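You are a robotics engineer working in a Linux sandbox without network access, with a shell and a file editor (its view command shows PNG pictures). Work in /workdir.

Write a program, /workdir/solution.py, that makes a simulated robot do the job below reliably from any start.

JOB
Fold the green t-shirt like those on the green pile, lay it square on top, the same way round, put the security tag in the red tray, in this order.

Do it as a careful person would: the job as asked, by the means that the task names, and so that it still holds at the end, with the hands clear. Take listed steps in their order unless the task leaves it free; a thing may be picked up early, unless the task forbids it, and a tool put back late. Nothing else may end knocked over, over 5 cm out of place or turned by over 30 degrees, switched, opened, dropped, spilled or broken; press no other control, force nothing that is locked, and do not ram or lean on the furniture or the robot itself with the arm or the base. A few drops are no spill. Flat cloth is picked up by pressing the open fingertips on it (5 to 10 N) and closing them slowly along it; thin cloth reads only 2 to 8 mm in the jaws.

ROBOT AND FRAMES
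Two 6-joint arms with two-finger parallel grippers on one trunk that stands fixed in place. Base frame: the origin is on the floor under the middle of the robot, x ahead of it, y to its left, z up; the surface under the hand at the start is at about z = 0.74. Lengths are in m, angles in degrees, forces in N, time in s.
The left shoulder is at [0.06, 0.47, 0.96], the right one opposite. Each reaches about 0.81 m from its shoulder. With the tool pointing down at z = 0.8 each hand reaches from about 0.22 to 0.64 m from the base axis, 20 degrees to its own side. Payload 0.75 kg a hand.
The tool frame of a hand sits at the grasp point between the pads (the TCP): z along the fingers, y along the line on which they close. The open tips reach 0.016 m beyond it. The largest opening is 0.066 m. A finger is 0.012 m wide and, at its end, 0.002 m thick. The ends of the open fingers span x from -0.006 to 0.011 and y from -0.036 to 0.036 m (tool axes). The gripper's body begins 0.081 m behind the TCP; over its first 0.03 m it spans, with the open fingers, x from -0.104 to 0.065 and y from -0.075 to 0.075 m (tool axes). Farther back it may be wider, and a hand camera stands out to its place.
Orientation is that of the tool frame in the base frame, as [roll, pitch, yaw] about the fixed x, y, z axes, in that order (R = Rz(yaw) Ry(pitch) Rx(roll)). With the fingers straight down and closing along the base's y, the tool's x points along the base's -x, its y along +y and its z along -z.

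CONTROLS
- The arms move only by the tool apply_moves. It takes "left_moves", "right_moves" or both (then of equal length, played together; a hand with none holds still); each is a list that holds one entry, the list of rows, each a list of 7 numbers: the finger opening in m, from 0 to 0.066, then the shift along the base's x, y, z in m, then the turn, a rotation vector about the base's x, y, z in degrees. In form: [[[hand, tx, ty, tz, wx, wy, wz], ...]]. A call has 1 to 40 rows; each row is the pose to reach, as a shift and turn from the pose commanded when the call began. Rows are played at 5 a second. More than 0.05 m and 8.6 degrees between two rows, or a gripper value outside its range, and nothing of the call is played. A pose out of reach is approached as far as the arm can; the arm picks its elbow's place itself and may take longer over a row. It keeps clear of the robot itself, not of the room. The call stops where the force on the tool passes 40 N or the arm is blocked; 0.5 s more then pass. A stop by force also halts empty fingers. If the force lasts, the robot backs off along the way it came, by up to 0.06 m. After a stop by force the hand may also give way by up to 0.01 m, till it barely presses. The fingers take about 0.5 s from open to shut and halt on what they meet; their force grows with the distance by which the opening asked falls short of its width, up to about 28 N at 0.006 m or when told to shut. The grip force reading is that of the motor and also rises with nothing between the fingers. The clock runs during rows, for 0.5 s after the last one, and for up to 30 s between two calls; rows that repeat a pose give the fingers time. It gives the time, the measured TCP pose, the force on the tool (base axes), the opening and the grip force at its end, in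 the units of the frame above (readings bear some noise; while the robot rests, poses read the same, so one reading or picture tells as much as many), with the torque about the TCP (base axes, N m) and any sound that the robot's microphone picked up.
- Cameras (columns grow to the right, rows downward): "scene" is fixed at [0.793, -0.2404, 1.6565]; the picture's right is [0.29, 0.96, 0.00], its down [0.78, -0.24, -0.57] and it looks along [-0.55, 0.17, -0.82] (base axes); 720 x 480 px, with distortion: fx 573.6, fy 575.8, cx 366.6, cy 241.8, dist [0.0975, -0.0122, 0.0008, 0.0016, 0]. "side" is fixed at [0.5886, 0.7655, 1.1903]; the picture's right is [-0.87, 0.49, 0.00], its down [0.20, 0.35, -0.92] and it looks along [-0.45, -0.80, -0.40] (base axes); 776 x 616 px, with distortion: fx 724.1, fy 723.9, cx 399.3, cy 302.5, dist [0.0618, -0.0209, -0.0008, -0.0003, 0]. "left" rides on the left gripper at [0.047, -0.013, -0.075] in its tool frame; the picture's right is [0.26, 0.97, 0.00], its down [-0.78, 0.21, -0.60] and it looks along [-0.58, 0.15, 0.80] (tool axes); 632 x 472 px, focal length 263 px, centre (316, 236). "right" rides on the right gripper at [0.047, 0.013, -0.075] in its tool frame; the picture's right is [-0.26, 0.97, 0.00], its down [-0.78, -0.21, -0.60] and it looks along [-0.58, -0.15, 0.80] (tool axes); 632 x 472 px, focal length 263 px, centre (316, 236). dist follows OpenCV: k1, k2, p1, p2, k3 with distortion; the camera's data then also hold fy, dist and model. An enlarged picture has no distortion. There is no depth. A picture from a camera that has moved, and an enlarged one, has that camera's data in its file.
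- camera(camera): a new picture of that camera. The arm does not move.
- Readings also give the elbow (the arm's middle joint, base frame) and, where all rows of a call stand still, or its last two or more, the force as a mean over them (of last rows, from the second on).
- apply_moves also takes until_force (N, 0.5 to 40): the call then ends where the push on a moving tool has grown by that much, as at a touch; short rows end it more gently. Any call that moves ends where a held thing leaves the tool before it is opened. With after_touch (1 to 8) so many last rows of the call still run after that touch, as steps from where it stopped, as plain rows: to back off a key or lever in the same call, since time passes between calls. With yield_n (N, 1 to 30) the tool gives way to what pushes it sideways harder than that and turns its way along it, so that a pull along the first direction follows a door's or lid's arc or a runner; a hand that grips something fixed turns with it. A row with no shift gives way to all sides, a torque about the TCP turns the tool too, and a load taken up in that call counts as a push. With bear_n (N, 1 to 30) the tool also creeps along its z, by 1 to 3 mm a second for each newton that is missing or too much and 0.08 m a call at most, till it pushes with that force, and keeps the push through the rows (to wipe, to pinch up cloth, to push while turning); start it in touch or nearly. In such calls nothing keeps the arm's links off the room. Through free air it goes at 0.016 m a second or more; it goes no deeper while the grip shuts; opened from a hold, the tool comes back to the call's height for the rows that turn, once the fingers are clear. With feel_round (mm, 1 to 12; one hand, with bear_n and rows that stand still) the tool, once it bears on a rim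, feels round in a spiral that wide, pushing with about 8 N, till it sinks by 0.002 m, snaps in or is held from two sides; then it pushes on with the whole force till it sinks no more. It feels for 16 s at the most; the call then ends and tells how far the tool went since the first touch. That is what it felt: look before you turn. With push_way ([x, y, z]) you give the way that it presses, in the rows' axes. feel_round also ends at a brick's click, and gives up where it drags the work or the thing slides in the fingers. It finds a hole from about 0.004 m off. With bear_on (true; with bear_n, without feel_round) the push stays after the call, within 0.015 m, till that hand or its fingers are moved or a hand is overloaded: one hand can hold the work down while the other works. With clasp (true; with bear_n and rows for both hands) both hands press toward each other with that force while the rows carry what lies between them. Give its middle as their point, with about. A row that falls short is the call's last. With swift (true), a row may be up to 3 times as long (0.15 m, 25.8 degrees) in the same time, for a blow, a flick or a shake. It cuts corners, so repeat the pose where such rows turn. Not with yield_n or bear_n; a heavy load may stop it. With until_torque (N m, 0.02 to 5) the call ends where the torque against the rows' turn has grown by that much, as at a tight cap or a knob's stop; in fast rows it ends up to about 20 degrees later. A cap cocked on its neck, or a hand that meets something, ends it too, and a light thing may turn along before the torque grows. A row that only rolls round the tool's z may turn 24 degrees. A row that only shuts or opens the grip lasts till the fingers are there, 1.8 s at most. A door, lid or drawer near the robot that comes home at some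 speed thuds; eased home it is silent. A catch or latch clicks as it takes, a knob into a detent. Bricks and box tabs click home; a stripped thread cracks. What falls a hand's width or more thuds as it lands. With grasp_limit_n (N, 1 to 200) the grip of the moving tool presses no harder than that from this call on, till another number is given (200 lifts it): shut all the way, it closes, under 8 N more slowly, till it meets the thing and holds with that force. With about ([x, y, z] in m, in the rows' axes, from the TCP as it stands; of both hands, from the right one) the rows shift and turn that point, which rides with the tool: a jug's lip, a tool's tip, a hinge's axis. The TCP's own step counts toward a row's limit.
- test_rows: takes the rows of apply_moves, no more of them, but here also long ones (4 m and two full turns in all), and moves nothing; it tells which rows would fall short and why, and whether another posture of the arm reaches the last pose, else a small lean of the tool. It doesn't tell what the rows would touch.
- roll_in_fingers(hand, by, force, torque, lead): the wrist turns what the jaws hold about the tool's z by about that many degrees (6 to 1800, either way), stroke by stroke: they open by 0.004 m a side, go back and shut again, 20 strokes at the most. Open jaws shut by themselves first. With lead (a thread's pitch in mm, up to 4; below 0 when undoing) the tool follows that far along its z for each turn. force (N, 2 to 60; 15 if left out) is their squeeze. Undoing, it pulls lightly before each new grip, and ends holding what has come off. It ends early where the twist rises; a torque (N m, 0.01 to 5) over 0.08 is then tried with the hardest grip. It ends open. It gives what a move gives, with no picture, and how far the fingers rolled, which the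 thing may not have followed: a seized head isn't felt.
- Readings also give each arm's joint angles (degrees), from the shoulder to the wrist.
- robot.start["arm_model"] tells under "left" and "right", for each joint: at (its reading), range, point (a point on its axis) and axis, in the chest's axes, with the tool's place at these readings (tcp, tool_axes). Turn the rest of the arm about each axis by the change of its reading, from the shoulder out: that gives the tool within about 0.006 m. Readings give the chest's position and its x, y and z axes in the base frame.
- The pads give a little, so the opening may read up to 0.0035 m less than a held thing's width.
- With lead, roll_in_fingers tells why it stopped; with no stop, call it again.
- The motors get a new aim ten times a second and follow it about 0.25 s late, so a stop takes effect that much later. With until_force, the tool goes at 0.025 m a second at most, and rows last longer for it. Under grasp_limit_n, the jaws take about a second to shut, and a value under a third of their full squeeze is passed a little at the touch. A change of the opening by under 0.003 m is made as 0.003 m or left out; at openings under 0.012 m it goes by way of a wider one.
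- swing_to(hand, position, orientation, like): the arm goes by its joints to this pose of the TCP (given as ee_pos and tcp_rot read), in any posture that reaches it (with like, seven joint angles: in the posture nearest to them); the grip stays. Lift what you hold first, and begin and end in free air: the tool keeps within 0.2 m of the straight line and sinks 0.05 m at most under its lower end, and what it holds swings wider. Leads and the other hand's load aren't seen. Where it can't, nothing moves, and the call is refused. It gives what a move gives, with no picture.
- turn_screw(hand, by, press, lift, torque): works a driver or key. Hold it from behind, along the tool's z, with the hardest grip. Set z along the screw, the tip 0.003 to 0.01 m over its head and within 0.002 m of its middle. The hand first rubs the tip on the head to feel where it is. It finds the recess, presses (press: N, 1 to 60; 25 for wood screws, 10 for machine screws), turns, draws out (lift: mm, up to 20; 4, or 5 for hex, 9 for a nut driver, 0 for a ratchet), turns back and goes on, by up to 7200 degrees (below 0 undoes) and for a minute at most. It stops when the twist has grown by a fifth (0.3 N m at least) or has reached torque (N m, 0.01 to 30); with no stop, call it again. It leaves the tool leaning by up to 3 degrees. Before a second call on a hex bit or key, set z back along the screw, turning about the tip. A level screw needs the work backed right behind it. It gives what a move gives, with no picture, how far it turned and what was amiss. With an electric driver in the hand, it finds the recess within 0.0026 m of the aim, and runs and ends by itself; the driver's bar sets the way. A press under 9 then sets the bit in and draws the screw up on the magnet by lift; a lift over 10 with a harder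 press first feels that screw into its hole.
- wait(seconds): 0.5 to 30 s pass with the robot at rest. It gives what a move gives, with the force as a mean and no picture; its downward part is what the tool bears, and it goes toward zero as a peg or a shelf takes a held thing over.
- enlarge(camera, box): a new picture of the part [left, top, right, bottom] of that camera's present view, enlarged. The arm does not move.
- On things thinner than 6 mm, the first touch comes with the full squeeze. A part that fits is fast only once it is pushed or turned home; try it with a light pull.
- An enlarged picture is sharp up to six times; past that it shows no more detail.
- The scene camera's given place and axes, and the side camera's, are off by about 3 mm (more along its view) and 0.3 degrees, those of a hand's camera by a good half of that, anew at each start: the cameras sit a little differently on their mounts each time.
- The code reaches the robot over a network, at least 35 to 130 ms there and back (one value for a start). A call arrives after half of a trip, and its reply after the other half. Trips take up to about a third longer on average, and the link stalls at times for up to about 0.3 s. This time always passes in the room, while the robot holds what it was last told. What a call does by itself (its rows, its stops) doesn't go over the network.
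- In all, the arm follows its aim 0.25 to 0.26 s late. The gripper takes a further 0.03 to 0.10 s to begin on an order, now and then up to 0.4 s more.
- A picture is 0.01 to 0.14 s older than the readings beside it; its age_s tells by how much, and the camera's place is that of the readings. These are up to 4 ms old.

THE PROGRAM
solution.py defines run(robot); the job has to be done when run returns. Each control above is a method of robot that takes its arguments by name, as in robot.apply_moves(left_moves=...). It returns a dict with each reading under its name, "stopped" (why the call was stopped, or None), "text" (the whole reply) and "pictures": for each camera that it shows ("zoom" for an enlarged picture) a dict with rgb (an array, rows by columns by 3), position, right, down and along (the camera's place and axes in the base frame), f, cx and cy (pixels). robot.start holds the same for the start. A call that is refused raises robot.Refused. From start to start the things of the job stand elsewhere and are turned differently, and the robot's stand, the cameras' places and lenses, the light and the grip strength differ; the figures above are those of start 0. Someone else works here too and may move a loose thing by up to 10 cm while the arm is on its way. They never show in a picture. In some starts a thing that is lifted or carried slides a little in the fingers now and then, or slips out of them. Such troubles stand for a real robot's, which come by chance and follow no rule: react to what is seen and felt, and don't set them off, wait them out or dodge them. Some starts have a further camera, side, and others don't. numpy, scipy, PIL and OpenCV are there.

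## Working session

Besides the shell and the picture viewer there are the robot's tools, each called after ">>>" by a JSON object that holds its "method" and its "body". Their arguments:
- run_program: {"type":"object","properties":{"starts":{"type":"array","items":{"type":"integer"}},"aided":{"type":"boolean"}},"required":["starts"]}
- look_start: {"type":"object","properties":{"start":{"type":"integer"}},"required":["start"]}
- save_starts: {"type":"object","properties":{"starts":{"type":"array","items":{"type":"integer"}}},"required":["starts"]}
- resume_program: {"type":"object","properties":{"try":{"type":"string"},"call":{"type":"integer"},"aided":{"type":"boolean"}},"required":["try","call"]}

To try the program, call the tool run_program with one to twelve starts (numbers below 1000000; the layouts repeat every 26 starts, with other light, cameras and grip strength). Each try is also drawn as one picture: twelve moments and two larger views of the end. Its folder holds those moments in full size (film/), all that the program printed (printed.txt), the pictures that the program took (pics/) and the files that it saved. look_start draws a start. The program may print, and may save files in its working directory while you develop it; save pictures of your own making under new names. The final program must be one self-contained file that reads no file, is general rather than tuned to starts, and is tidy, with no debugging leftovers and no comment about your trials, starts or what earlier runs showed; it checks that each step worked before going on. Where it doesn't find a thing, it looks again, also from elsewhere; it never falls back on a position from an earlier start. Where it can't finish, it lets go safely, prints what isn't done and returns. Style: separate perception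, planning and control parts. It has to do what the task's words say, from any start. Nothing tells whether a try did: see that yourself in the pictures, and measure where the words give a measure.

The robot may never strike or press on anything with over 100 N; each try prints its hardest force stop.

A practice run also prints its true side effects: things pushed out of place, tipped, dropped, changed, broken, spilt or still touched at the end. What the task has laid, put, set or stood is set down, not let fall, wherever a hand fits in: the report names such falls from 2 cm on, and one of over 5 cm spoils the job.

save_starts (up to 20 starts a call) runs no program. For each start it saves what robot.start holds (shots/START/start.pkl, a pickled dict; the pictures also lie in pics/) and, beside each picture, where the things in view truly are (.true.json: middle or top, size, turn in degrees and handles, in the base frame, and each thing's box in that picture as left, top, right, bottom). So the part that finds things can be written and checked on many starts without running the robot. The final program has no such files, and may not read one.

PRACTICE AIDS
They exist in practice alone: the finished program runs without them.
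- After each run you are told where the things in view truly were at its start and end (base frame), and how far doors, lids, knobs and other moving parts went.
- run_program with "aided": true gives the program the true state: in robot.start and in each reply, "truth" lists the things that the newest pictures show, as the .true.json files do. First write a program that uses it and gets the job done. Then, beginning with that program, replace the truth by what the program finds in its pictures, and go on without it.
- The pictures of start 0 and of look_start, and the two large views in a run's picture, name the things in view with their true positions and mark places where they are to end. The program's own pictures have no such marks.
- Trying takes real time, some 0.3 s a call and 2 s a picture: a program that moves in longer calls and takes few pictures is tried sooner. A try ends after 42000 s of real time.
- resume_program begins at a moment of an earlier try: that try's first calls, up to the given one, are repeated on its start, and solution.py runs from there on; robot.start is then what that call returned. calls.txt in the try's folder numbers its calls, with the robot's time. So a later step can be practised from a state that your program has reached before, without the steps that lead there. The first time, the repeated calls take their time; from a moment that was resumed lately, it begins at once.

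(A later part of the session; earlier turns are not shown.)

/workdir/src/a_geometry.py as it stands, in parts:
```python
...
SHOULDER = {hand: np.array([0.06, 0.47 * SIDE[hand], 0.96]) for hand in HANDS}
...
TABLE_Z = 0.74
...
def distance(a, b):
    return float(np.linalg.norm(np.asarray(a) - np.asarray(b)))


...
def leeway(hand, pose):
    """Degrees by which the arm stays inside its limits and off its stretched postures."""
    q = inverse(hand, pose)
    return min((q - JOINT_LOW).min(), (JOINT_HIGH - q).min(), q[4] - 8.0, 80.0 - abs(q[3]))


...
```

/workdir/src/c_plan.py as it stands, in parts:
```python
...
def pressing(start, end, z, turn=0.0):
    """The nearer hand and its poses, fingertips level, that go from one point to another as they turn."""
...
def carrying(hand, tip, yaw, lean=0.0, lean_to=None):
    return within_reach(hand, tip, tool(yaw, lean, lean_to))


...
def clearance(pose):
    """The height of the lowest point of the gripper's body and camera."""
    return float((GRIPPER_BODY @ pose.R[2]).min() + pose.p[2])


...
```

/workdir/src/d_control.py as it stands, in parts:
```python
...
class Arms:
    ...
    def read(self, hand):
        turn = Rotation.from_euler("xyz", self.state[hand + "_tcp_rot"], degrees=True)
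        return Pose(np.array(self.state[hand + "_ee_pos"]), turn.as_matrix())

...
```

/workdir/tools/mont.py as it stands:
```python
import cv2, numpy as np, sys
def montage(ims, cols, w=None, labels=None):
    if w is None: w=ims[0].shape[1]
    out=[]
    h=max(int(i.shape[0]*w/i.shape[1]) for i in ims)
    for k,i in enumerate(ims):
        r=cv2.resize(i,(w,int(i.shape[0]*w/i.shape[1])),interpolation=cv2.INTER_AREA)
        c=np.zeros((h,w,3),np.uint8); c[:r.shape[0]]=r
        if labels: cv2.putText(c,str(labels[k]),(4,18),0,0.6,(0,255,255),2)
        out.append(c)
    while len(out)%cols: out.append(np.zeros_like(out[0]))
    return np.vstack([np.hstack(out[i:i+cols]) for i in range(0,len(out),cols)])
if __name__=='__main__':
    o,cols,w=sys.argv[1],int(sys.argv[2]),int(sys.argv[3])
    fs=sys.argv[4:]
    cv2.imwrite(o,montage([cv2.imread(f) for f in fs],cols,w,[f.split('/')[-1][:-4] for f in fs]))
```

```bash
cd /workdir && cat dev/top.py dev/dbg.py dev/hooks.py dev/e7.py tools/build.py tools/lib.py tools/mock.py tools/seq.py; ls runs | tail -40; ls runs/011_start12 | head -50
```

```text
def top_picture(views, z):
    """The plane at height z seen from above, each cell from the view that shows it best."""
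    points = map_points(z)
    picture, best = np.zeros(MAP_SHAPE + (3,), np.float32), np.zeros(MAP_SHAPE, np.float32)
    for view in views:
        clear = view.sample((~view.hidden).astype(np.uint8), points)
        sight = np.linalg.norm(points - view.pose.p, axis=2)
        merit = clear * view.focal[0] ** 0.5 * (view.pose.p[2] - z) ** 2 / sight ** 3
        better = merit > best
        picture[better], best[better] = view.sample(view.image, points, cv2.INTER_LINEAR)[better], merit[better]
    return picture


import pickle, time
np.set_printoptions(precision=3, suppress=True, linewidth=200)
class Spy:
    def __init__(s,robot):
        s.r=robot; s.start=robot.start; s.Refused=robot.Refused; s.n=0; s.truth=robot.start.get('truth'); s.t0=time.time(); s.time=robot.start.get('time_s',0)
    def __getattr__(s,name):
        def f(**k):
            r=getattr(s.r,name)(**k); s.n+=1
            if r.get('truth'): s.truth=r['truth']
            s.time=r.get('time_s',s.time); s.last=r
            if r.get('stopped'): trace('STOP',name,r['stopped'])
            return r
        return f
    def shirt(s):
        for t in s.truth or []:
            if t['name']=='green t-shirt': s._s=t
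        return getattr(s,'_s',None)
SPY=None
def trace(*a):
    with open('trace.txt','a') as f: print(f'[{SPY.n} {SPY.time:.0f}s {time.time()-SPY.t0:.0f}r]',*a,file=f)
def spy(robot):
    global SPY; SPY=Spy(robot); return SPY
def state(tag,arms):
    t=SPY.shirt()
    trace(tag,*[f"{h[0]}{arms.tip(h)} w{arms.width(h)*1000:.1f}/{arms.state[h+'_gripper_force']:.0f} Fz{arms.state[h+'_wrist_force'][2]}" for h in HANDS],
      *(['\n      own',*t['own_corners'],'neck',t['neck'],'open',t['lies_open'],'top',t['top_z']] if t else []))
def bgr(img): return np.clip(img[:,:,::-1]*225,0,255).astype(np.uint8)
def upright(m): return np.ascontiguousarray(m[::-1,::-1])
def px(p): c=cells_of(p); return (int(round(MAP_SHAPE[1]-1-c[1])),int(round(MAP_SHAPE[0]-1-c[0])))
NSHOT=[0]
def shot(tag,views,marks=(),lines=(),z=TABLE_Z+0.005):
    im=upright(bgr(top_picture([v for v in views if v.name in HANDS] or views,z))).copy(); t=SPY.shirt()
    if t:
        for i,c in enumerate(t['own_corners']+[t['neck']]): cv2.putText(im,'0123n'[i],np.array(px(c[:2]))+[-4,4],0,0.4,(255,0,255),1)
    for m in marks: cv2.circle(im,px(m[:2]),4,(0,0,255),1)
    for l in lines: cv2.polylines(im,[np.array([px(p) for p in l])],True,(255,0,0),1)
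    NSHOT[0]+=1; name=f'm{SPY.n:03d}_{tag}'
    cv2.imwrite(name+'.png',im)
    pickle.dump(([(v.name,cv2.imencode('.jpg',np.clip(v.image*200,0,255).astype(np.uint8),[1,97,cv2.IMWRITE_JPEG_SAMPLING_FACTOR,cv2.IMWRITE_JPEG_SAMPLING_FACTOR_444])[1],np.packbits(v.hidden),tuple(v.pose),v.focal,v.centre,v.dist) for v in views],t),open(name+'.pkl','wb'))

LAYOUTS={0: [0.485, 0.009], 1: [0.404, 0.125], 2: [0.466, -0.165], 3: [0.411, -0.118], 4: [0.431, -0.163], 5: [0.514, -0.091], 6: [0.47, 0.168], 7: [0.425, -0.086], 8: [0.489, 0.224], 9: [0.513, -0.209], 10: [0.393, 0.035], 11: [0.515, -0.09], 12: [0.549, 0.164], 13: [0.483, -0.13], 14: [0.418, -0.068], 15: [0.604, -0.102], 16: [0.461, 0.154], 17: [0.553, -0.184], 18: [0.373, 0.032], 19: [0.457, -0.089], 20: [0.509, 0.153], 21: [0.495, 0.029], 22: [0.429, -0.072], 23: [0.485, -0.194], 24: [0.452, 0.067], 25: [0.445, 0.061]}
def layout(): 
    c=SPY.shirt()['centre'][:2]; return min(LAYOUTS,key=lambda k:distance(LAYOUTS[k],c))
import traceback
def _wrap(cls,name,before=None,after=None):
    if not hasattr(cls,name): return
    f=getattr(cls,name)
    def g(self,*a,**k):
        if before: before(self,*a,**k)
        r=f(self,*a,**k)
        if after: after(self,r,*a,**k)
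        return r
    setattr(cls,name,g)
STAGE=['start']
def _stage(n): 
    def b(self,*a,**k): STAGE[0]=n; trace('==',n)
    return b
for _n,_t in (('fetch','fetch'),('stretch','stretch'),('lay_by_hem','flat'),('fold_sides','side'),('fold_half','half'),('turn_round','turn'),('lay_on_pile','drape'),('move_tray','tray'),('move_tag','tag')): _wrap(Job,_n,before=_stage(_t))
def _cl(self,r,views):
    shot(STAGE[0]+('1' if len(views)==1 else ''),views,lines=[r.outline[::3]] if r else []); state('seen',self.arms)
def truths(tag):
    if SPY.truth: trace(tag,[(t['name'][:6],np.round(t['centre'],3).tolist(),t.get('yaw')) for t in SPY.truth if 'centre' in t and t['name'] in('folded green t-shirt','red tray','security tag')])
_wrap(Job,'cloth_in',after=_cl)
_wrap(Job,'survey',after=lambda s,r: trace('cal',round(s.calibration.error,2),'edges',round(s.table.near,3),round(s.table.left,3),'place',s.table.spread,'pile',s.pile,'tray',s.tray,'tag',s.tag))
_wrap(Hands,'pinch',before=lambda s,p,o: trace('pinch',*[f'{q.hand} {q.spot} {q.yaw:.0f} {q.lean:.0f}' for q in p]),after=lambda s,r,*a: state('pinched '+str(r),s.arms))
_wrap(Hands,'carry',after=lambda s,r,*a,**k: state('carried',s.arms))
_wrap(Hands,'slide',before=lambda s,*a: trace('slide',*a),after=lambda s,r,*a,**k: state('slid',s.arms))
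_wrap(Hands,'grasp',after=lambda s,r,*a,**k: state('grasped',s.arms))
_wrap(Hands,'set_down',after=lambda s,r,*a,**k: state('set',s.arms))
_wrap(Job,'find',after=lambda s,r,k,*a: (trace('found',k,r),truths('  true')))
_wrap(Job,'look_at_pile',after=lambda s,r: (trace('pile',s.pile),truths('  true')))
_wrap(Job,'check_stack',after=lambda s,r:(shot('onpile',r,lines=[rectangle(*PILE_SIZE,s.pile)],z=PILE_TOP+0.02),trace('stackat',s.pile),state('onpile',s.arms),truths('  true'),trace('  shirt',SPY.shirt()),[s.eyes.view(n) for n in s.eyes.fixed]))
_wrap(Job,'hanging',after=lambda s,r:[s.eyes.view(n) for n in s.eyes.fixed])
_wrap(Cloth,'fit',after=lambda s,r,*a,**k: trace('fit',r,'share',round(s.share(placed(SHIRT_OUTLINE,r)),3)))
_wrap(Cloth,'box',after=lambda s,r,*a,**k: trace('box',*r))
_wrap(Cloth,'strip',after=lambda s,r,*a,**k: trace('strip',r[0],np.round(r[1][::2],3)))
_wrap(Cloth,'still_in',after=lambda s,r,*a,**k: r or trace('MOVED?'))
JOB=[None]
_wrap(Job,'__init__',after=lambda s,r,*a: JOB.__setitem__(0,s))
_run=run
def run(robot):
    robot=spy(robot)
    try: _run(robot)
    except Exception: trace(traceback.format_exc()); print(traceback.format_exc()[-300:])
_L=[(1,SLEEVE),(1,HEM),(-1,SLEEVE),(-1,HEM),(1,ANYWHERE),(-1,ANYWHERE)]
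_S=[(1,SLEEVE),(-1,SLEEVE),(1,HEM),(-1,HEM),(1,ANYWHERE),(-1,ANYWHERE)]
_H=[(1,HEM),(1,SLEEVE),(-1,HEM),(-1,SLEEVE),(1,ANYWHERE),(-1,ANYWHERE)]
VAR={0:(_L,0.4,0.15,0.0),14:(_H,0.4,0.15,0.0),7:(_H,0.3,0.12,0.015),22:(_L,0.3,0.12,0.015),16:(_H,0.5,0.17,-0.015),2:(_L,0.5,0.17,-0.015),
 23:(_H,0.4,0.15,0.0),12:(_S,0.4,0.15,0.0),18:(_S,0.4,0.15,0.015),21:(_H,0.4,0.12,0.0),25:(_L,0.4,0.15,0.0),8:(_S,0.4,0.15,0.0)}
def _var(J,r):
    global ORDER,RISE,HALF_RISE,DRAPE_BACK
    lay=layout(); ORDER,RISE,HALF_RISE,DRAPE_BACK=VAR.get(lay,VAR[0]); trace('variant',lay,{id(_L):'L',id(_S):'S',id(_H):'H'}[id(ORDER)],RISE,HALF_RISE,DRAPE_BACK)
_wrap(Job,'survey',after=_var)
import sys,glob
s=''.join(open(f).read() for f in sorted(glob.glob('/workdir/src/*.py')))
for f in sys.argv[1:]: s+='\n\n'+open(f).read()
open('/workdir/solution.py','w').write(s); compile(s,'solution.py','exec')
import glob,sys,pickle,json
sys.path.insert(0,'/workdir/tools')
from mont import montage
for _f in sorted(glob.glob('/workdir/src/*.py')): exec(compile(open(_f).read(),_f,'exec'))
exec(open('/workdir/dev/top.py').read())
np.set_printoptions(precision=3,suppress=True,linewidth=200)
def bgr(img): return np.clip(img[:,:,::-1]*225,0,255).astype(np.uint8)
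def upright(m): return np.ascontiguousarray(m[::-1,::-1])   # robot at the bottom, its left on the left
def px(p): c=cells_of(p); return (int(round(MAP_SHAPE[1]-1-c[1])),int(round(MAP_SHAPE[0]-1-c[0])))
class _R:
    def __init__(s,start): s.start=start
def load_survey(d):
    rec,T=pickle.load(open(d+'/survey.pkl','rb')); st=int(d.split('start')[-1]); s0=pickle.load(open(f'/workdir/shots/{st%26}/start.pkl','rb'))
    cal=Calibration(); eyes=Eyes(_R(s0),None,cal)
    views=[View(n,p,Pose(*r) if r else None) for n,p,r in rec]
    eyes.learn_fingers(views); return views,cal,eyes,T
def load_shot(f):
    rec,t=pickle.load(open(f,'rb')); views=[]
    for name,jpg,hid,pose,focal,centre,dist in rec:
        v=View.__new__(View); v.name=name; v.image=cv2.imdecode(jpg,1).astype(np.float32)/200; v.pose=v.given=Pose(*pose); v.focal,v.centre,v.dist=focal,centre,dist
        v.classes=colour_classes(cv2.GaussianBlur(v.image,(0,0),0.7)); v.hidden=np.zeros(v.classes.shape,bool)
        v.hide(np.unpackbits(hid)[:v.classes.size].reshape(v.classes.shape)>0); views.append(v)
    return views,t
def true_things(st):
    T={}
    for f in glob.glob(f'/workdir/shots/{st%26}/pics/*.true.json'):
        for t in json.load(open(f))['things']:
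            if 'centre' in t and t['centre'][2]>=T.get(t['name'],t)['centre'][2]: T[t['name']]=t
    return T
def canvas(views,z=TABLE_Z+0.004): return upright(bgr(top_picture([v for v in views if v.name in HANDS] or views,z))).copy()
def draw(im,pts,col=(0,0,255),close=True): cv2.polylines(im,[np.array([px(p) for p in pts])],close,col,1)
def dot(im,p,col=(0,0,255)): cv2.circle(im,px(p[:2]),3,col,-1)
def crop(im,x0,x1,y0,y1):
    r=lambda x:max(0,469-int((x-0.08)/0.002)); c=lambda y:max(0,859-int((y+0.9)/0.002)); return im[r(x1):r(x0),c(y1):c(y0)]
def save(ims,lab,cols,w): cv2.imwrite('/workdir/view/a.png',montage(ims,cols,w,lab))
def bystart(pat): return sorted(glob.glob(pat),key=lambda d:(d.split('_start')[0],int(d.split('start')[1].split('/')[0]),d))
"""Plays solution.py on an ideal robot with canned pictures: catches Python errors and row limits."""
import pickle,sys,os,json,glob,numpy as np
from scipy.spatial.transform import Rotation as Ro
st=int(sys.argv[1]) if len(sys.argv)>1 else 0
G={}; exec(compile(open('/workdir/solution.py').read(),'solution.py','exec'),G)
rec,T=pickle.load(open(glob.glob(f'/workdir/runs/006_start{st}/survey.pkl')[0],'rb'))
class M:
    class Refused(Exception): pass
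    def __init__(s):
        s.start=pickle.load(open(f'/workdir/shots/{st}/start.pkl','rb')); s.s={k:v for k,v in s.start.items() if k!='pictures'}; s.rec=list(rec); s.t=0
        s.truth=json.load(open(f'/workdir/shots/{st}/pics/000_scene.true.json'))['things']; s.start['truth']=s.truth; s.last={}
    def camera(s,camera):
        for i,r in enumerate(s.rec):
            if r[0]==camera: s.last[camera]=s.rec.pop(i)[1]; break
        else:
            if camera in ('left','right'): return {'pictures':{camera:s.render(camera)},'truth':s.truth}
        return {'pictures':{camera:s.last.get(camera,s.start['pictures'].get(camera))},'truth':s.truth}
    def render(s,h): return s.start['pictures'][h]
    stage=None; held=False; n=0; moved=False; rel=0; rstage=None
    def apply_moves(s,**k):
        n=set()
        if s.rstage!=G['STAGE'][0]: s.rstage=G['STAGE'][0]; s.rel=0
        if 'bear_n' in k: s.rel+=1; s.moved=True
        for h in ('left','right'):
            if h+'_moves' in k:
                rows=np.array(k[h+'_moves'][0]); n.add(len(rows)); assert 1<=len(rows)<=40
                P=np.vstack([np.zeros(3),rows[:,1:4]]); R=Ro.from_rotvec(np.vstack([np.zeros(3),rows[:,4:]]),degrees=True)
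                assert np.linalg.norm(np.diff(P,axis=0),axis=1).max()<=0.05 and np.degrees((R[1:]*R[:-1].inv()).magnitude()).max()<=8.6 and 0<=rows[:,0].min() and rows[:,0].max()<=0.066
                p0=np.array(s.s[h+'_ee_pos']); R0=Ro.from_euler('xyz',s.s[h+'_tcp_rot'],degrees=True)
                bad=[(i,round(G['leeway'](h,G['Pose'](p0+P[i],(R[i]*R0).as_matrix())))) for i in range(1,len(P))]; bad=[b for b in bad if b[1]<-1]
                if bad: print('reach',G['STAGE'][0],h,(p0+P[-1]).round(2),bad[:6])
                s.s[h+'_ee_pos']=list(p0+P[-1]); s.s[h+'_tcp_rot']=list((R[-1]*R0).as_euler('xyz',degrees=True)); s.s[h+'_width']=max(rows[-1,0],0.044 if G['STAGE'][0]=='tag' else 0.004); s.s[h+'_gripper_force']=28*(rows[-1,0]==0)
        assert len(n)==1; s.t+=0.2*n.pop()+0.6
        return dict(s.s,stopped=None,time_s=s.t,text='')
    def wait(s,seconds): s.t+=seconds; return dict(s.s,stopped=None,time_s=s.t,text='')
Job=G['Job']; placed=G['placed']; bh=G['both_halves']; H=G['HALF_SHIRT']; _ci=Job.cloth_in; CNT={}
def cloth_in(J,views):
    st_=G['STAGE'][0]; P=J.table.spread; n=CNT[st_]=CNT.get(st_,0)+1
    if st_=='start': return _ci(J,views)
    fo=np.array([(-0.014,0),(0,0.045),(-0.03,0.095),(-0.43,0.095),(-0.43,0)]); pk=bh(np.maximum(fo,[-0.225,-1]))+[0.114,0]
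    if st_=='fetch': poly=np.array([(0.07,0.1),(0.03,0.1),(-0.05,0.1),(-0.1,-0.05),(0.05,-0.1),(0.05,0.06)])+[0.45,-0.05]
    elif st_ in('stretch','line') and len(views)==1: poly=np.array([(0.48,0.27),(0.56,0.06),(0.42,-0.12),(0.4,0.06)])+[0,P[1]]
    elif st_=='stretch': poly=bh(np.array([(0.62,0.24),(0.54,0.2),(0.54,0.157),(0.33,0.157)]))+[0,P[1]]
    elif st_=='flat': poly=placed(bh(H),P)
    elif st_=='side': poly=placed([np.vstack([np.vstack([fo[:3],[(-0.25,0.095),(-0.43,0.15)],fo[4:]]),H[::-1]*[1,-1]]),np.vstack([fo,H[::-1]*[1,-1]]),bh(fo)][min(n-1,2)],P+[max(0,J.table.near+0.02-P[0]+0.43)*(n>2),0,0])
    elif st_=='half': poly=placed(pk,P-[0.114,0,0])
    else: poly=placed(pk,J.table.turning)
    return G['Cloth'](G['region'](poly),False)
Job.cloth_in=cloth_in; Job.find=lambda J,k,near,v=():near; Job.look_at_pile=lambda J:None; G['Cloth'].still_in=lambda *a:True
if 'MOCK' in os.environ: exec(os.environ['MOCK'])
os.makedirs('/tmp/mock',exist_ok=True); os.chdir('/tmp/mock'); os.system('rm -f /tmp/mock/*'); m=M(); G['run'](m); print('ok',m.t)
"""seq.py run[,run] [w] [tags] : one row of top views per start"""
import sys; exec(open('/workdir/tools/lib.py').read())
import fnmatch
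w=int(sys.argv[2]) if len(sys.argv)>2 else 170; tags=sys.argv[3].split(',') if len(sys.argv)>3 else ['*']
rows=[]
for d in sum([bystart(f'/workdir/runs/{r}'+('' if 'start' in r else '_*')) for r in sys.argv[1].split(',')],[]):
    tr=open(d+'/trace.txt').read(); y0=float(tr.split('place [')[1].split()[1]); pl=[float(x) for x in tr.split('pile [')[1].split(']')[0].split()]; row=[]
    for f in sorted(glob.glob(d+'/m*.png')):
        tag=f.split('/')[-1][5:-4]
        if tag=='start' or not any(fnmatch.fnmatch(tag,t) for t in tags): continue
        im=cv2.imread(f); im=crop(im,pl[0]-.2,pl[0]+.2,pl[1]-.2,pl[1]+.2) if 'pile' in tag else crop(im,0.2,0.78,y0-0.29,y0+0.29)
        im=cv2.resize(im,(w,w),interpolation=cv2.INTER_AREA); cv2.putText(im,d.split('start')[-1]+' '+f.split('/')[-1][1:-4],(2,12),0,0.4,(0,0,200),1); row.append(im)
    if row: rows.append(row)
n=min(max(map(len,rows)),1900//w); out=[]
for r in rows:
    for k in range(0,len(r),n): out.append(np.hstack(r[k:k+n]+[np.zeros((w,w,3),np.uint8)]*(n-len(r[k:k+n]))))
cv2.imwrite('/workdir/view/a.png',np.vstack(out))
008_start2
008_start22
008_start24
008_start5
008_start7
009_start0
009_start12
009_start14
009_start15
009_start16
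009_start2
009_start22
009_start23
009_start7
009_start8
010_start0
010_start10
010_start14
010_start18
010_start19
010_start2
010_start21
010_start22
010_start24
010_start25
010_start3
010_start7
011_start0
011_start12
011_start14
011_start16
011_start18
011_start2
011_start21
011_start22
011_start23
011_start25
011_start7
011_start8
012_start0
calls.txt
film
film.png
m023_start.pkl
m023_start.png
m046_stretch1.pkl
m046_stretch1.png
m058_stretch.pkl
m058_stretch.png
m071_flat.pkl
m071_flat.png
m083_side.pkl
m083_side.png
m095_side.pkl
m095_side.png
m105_side.pkl
m105_side.png
m117_side.pkl
m117_side.png
m127_side.pkl
m127_side.png
m138_side.pkl
m138_side.png
m150_side.pkl
m150_side.png
m163_half.pkl
m163_half.png
m173_turn.pkl
m173_turn.png
m183_turn.pkl
m183_turn.png
pics
printed.txt
solution.py
trace.txt
```

View /workdir/start0/pics/000_scene.png

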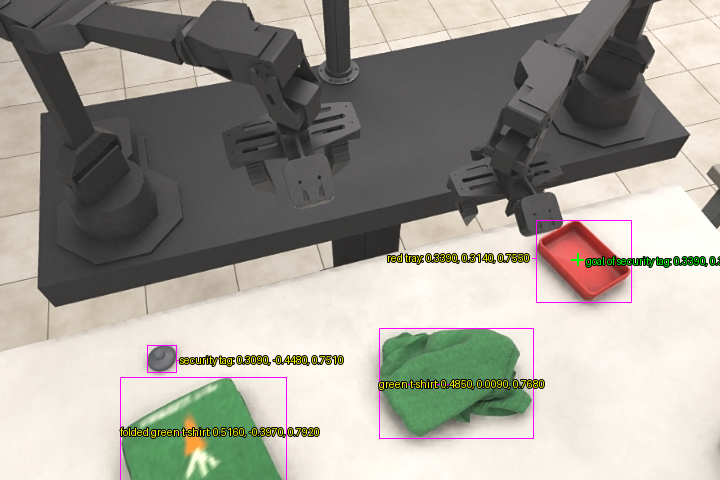

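```bash
cd /workdir && python3 tools/seq.py 011_start18,011_start12,011_start8,011_start22,011_start25 210 flat,side,half,turn && cat runs/011_start18/trace.txt | cut -c1-230 | grep -v "own " | tail -42
```

```text
[31 40s 70r]   true [('securi', [0.314, -0.277, 0.751], 151.0), ('folded', [0.395, -0.454, 0.792], -84.0), ('folded', [0.401, -0.455, 0.771], -83.0), ('folded', [0.406, -0.45, 0.75], -85.0), ('red tr', [0.365, 0.379, 0.755], -90.0
[33 45s 72r] grasped l[0.333 0.398 1.054] w65.6/0 Fz-4.8 r[ 0.311 -0.278  0.744] w44.5/13 Fz3.8 
[34 48s 75r] carried l[0.333 0.398 1.054] w65.6/0 Fz-5.0 r[ 0.588 -0.333  0.776] w44.5/12 Fz2.6 
[37 53s 78r] set l[0.333 0.398 1.054] w65.6/0 Fz-5.5 r[ 0.581 -0.336  0.786] w59.5/0 Fz-4.6 
[37 53s 81r] == stretch
[39 56s 83r] pinch left [0.449 0.106 0.74 ] -43 5
[41 65s 216r] pinched True l[0.45  0.101 0.744] w2.9/10 Fz9.0 r[ 0.343 -0.4    1.067] w65.6/0 Fz1.9 
[42 72s 342r] carried l[0.483 0.274 0.797] w2.9/10 Fz1.7 r[ 0.343 -0.401  1.067] w65.6/0 Fz1.9 
[44 74s 373r] seen l[0.483 0.274 0.796] w2.9/10 Fz1.6 r[ 0.327 -0.164  1.083] w65.6/0 Fz-6.8 
[46 76s 425r] pinch right [ 0.401 -0.12   0.74 ] 46 5
[48 80s 522r] pinched True l[0.483 0.274 0.796] w2.9/10 Fz2.1 r[ 0.4   -0.116  0.745] w3.8/33 Fz8.8 
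[49 85s 624r] carried l[0.61  0.218 0.756] w2.9/10 Fz3.2 r[ 0.61  -0.215  0.758] w3.8/33 Fz1.9 
[56 91s 662r] seen l[0.481 0.191 1.105] w65.9/0 Fz6.9 r[ 0.483 -0.192  1.097] w65.9/0 Fz7.6 
[56 91s 662r] == flat
[59 95s 666r] pinch left [0.349 0.17  0.74 ] -88 5 right [ 0.363 -0.09   0.74 ] 92 5
[61 104s 821r] pinched True l[0.351 0.169 0.743] w2.6/34 Fz9.9 r[ 0.366 -0.091  0.745] w7.0/4 Fz10.0 
[62 111s 983r] carried l[0.263 0.139 0.756] w2.2/32 Fz2.6 r[ 0.262 -0.141  0.752] w3.2/33 Fz3.2 
[69 118s 1011r] seen l[0.475 0.188 1.099] w65.9/0 Fz8.6 r[ 0.476 -0.188  1.101] w65.9/0 Fz4.6 
[69 118s 1011r] fit [0.673 0.004 0.233] share 0.935
[69 118s 1011r] == side
[71 122s 1013r] pinch left [0.573 0.233 0.74 ] 0 5
[73 126s 1046r] pinched True l[0.574 0.232 0.743] w2.6/30 Fz10.2 r[ 0.33  -0.398  1.066] w65.9/0 Fz2.9 
[74 129s 1084r] carried l[ 0.574 -0.031  0.751] w2.6/29 Fz4.0 r[ 0.33  -0.398  1.066] w65.9/0 Fz2.1 
[81 136s 1112r] seen l[0.487 0.163 1.084] w65.9/0 Fz6.1 r[ 0.462 -0.208  1.102] w65.9/0 Fz6.6 
[81 136s 1112r] fit [ 0.672 -0.003 -1.701] share 0.742
[83 140s 1115r] pinch right [ 0.549 -0.167  0.74 ] -2 5
[85 144s 1149r] pinched True l[0.336 0.383 1.057] w65.9/0 Fz2.3 r[ 0.543 -0.171  0.747] w3.5/32 Fz9.0 
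[86 147s 1181r] carried l[0.336 0.383 1.057] w65.9/0 Fz3.1 r[ 0.552 -0.03   0.754] w3.5/31 Fz1.7 
[93 154s 1215r] seen l[0.464 0.201 1.096] w65.9/0 Fz6.2 r[ 0.485 -0.166  1.085] w65.9/0 Fz6.5 
[93 154s 1215r] fit [0.676 0.003 0.244] share 0.581
[95 159s 1218r] pinch left [0.283 0.138 0.74 ] 0 5
[97 163s 1246r] pinched True l[0.28  0.14  0.743] w2.2/33 Fz7.1 r[ 0.337 -0.386  1.056] w65.9/0 Fz0.8 
[98 165s 1261r] carried l[0.28  0.038 0.752] w2.2/33 Fz2.1 r[ 0.337 -0.386  1.056] w65.9/0 Fz0.7 
[105 177s 1309r] seen l[0.472 0.185 1.098] w65.9/0 Fz7.3 r[ 0.474 -0.185  1.099] w65.9/0 Fz7.7 
[105 177s 1309r] fit [0.676 0.004 0.641] share 0.55
[107 182s 1312r] pinch right [ 0.286 -0.127  0.74 ] 1 5
[109 186s 1347r] pinched True l[0.329 0.395 1.065] w65.9/0 Fz1.5 r[ 0.286 -0.125  0.745] w2.6/26 Fz9.7 
[110 188s 1368r] carried l[0.329 0.395 1.065] w65.9/0 Fz1.8 r[ 0.284 -0.041  0.75 ] w2.2/26 Fz2.9 
[117 195s 1395r] seen l[0.472 0.189 1.101] w65.9/0 Fz6.9 r[ 0.471 -0.187  1.101] w65.9/0 Fz7.1 
[117 195s 1395r] fit [0.675 0.005 0.752] share 0.515
[117 195s 1395r] == half
[117 195s 1395r] strip [0.675 0.005 0.643] [0.176 0.181 0.177 0.177 0.183 0.179 0.175 0.175 0.171]
```

View /workdir/view/a.png

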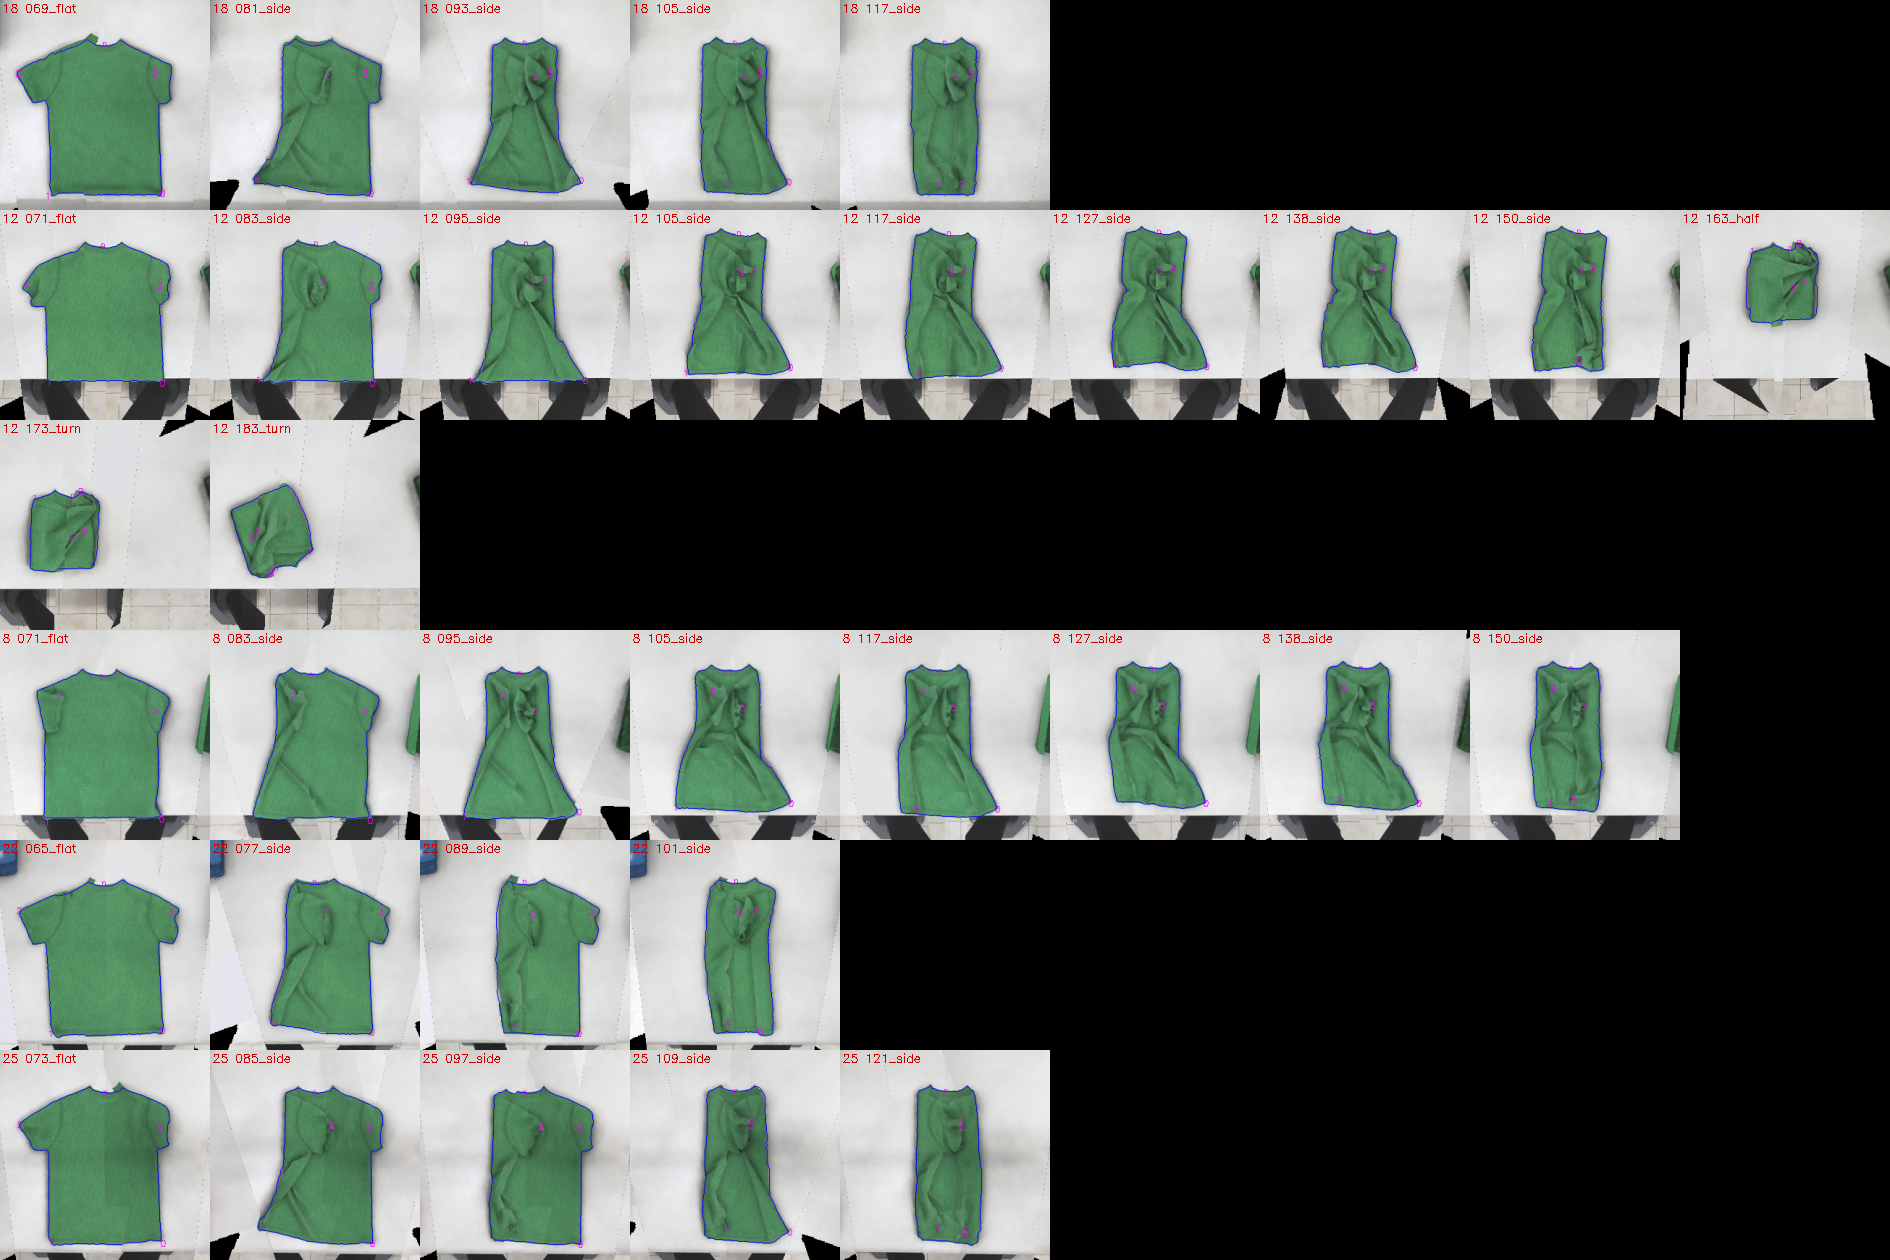

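```bash
cd /workdir && cat > /tmp/r.py <<'E'
exec(open('/workdir/tools/lib.py').read())
def leanof(p): return np.degrees(np.arccos(-p.R[2,2]))
for x in (0.57,0.6,0.615,0.63,0.65):
    out=[]
    for y in (0.05,0.02,0,-0.02,-0.04):
        t=np.array([x,y,0.758]); p=carrying('left',t,0.0); out.append(f"{distance(t[:2],SHOULDER['left'][:2]):.3f}:{leanof(p):.0f}/{leeway('left',p):.0f}/{1000*(clearance(p)-TABLE_Z):.0f}")
    print(x,out)
for x in (0.58,0.6,0.62,0.64,0.66):
  try:
    h,ps=pressing(np.array([x-0.06,0.02]),np.array([x,0.02]),0.755); print(x,h,[round(leanof(p)) for p in ps])
  except Trouble as e: print(x,e)
E
python3 /tmp/r.py; python3 tools/seq.py 011 150 flat; python3 - <<'E'
import cv2,numpy as np
im=cv2.imread('/workdir/view/a.png'); print(im.shape)
E
grep -h "^\[.*fit " runs/011_start*/trace.txt | awk '{print}' | grep -E "share 0\.[89]" | head -20
```

```text
0.57 ['0.661:20/4/63', '0.680:30/7/46', '0.694:35/6/37', '0.707:40/5/28', '0.721:45/4/17']
0.6 ['0.684:30/6/45', '0.703:35/4/37', '0.716:45/5/17', '0.729:50/3/5', '0.743:50/-1/5']
0.615 ['0.696:35/6/36', '0.715:40/3/27', '0.727:50/4/5', '0.740:50/0/5', '0.754:50/-4/5']
0.63 ['0.708:40/5/27', '0.726:50/4/6', '0.739:50/1/5', '0.752:50/-4/5', '0.765:55/-7/-7']
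0.65 ['0.724:50/3/6', '0.742:50/-0/6', '0.754:50/-5/6', '0.767:55/-8/-7', '0.780:60/-12/-19']
0.58 left [15, 20, 25, 25, 30]
0.6 left [20, 25, 30, 30, 35]
0.62 left [25, 30, 35, 35, 45]
0.64 a thing to be slid is out of reach
0.66 a thing to be slid is out of reach
(1800, 150, 3)
[61 106s 1023r] fit [0.684 0.016 1.969] share 0.919
[71 112s 965r] fit [0.693 0.007 0.937] share 0.849
[75 128s 1016r] fit [0.658 0.021 2.656] share 0.918
[85 142s 1062r] fit [0.664 0.02  3.246] share 0.876
[77 128s 1032r] fit [ 0.678 -0.018 -3.133] share 0.964
[89 146s 1108r] fit [ 0.671 -0.016 -4.409] share 0.836
[69 118s 1011r] fit [0.673 0.004 0.233] share 0.935
[77 124s 1018r] fit [ 0.684 -0.021  1.804] share 0.949
[73 124s 1015r] fit [ 0.673  0.005 -0.084] share 0.913
[85 146s 1115r] fit [ 0.671  0.006 -0.524] share 0.809
[65 110s 1053r] fit [0.67  0.001 0.196] share 0.945
[77 132s 1147r] fit [ 0.673 -0.013  2.663] share 0.917
[89 155s 1269r] fit [ 0.671 -0.01   2.508] share 0.824
[73 129s 1084r] fit [ 0.683 -0.003 -0.769] share 0.93
[73 118s 1001r] fit [ 0.665 -0.014 -1.542] share 0.911
[85 140s 1133r] fit [ 0.661 -0.013 -3.22 ] share 0.803
[71 126s 1176r] fit [0.673 0.016 0.385] share 0.868
```

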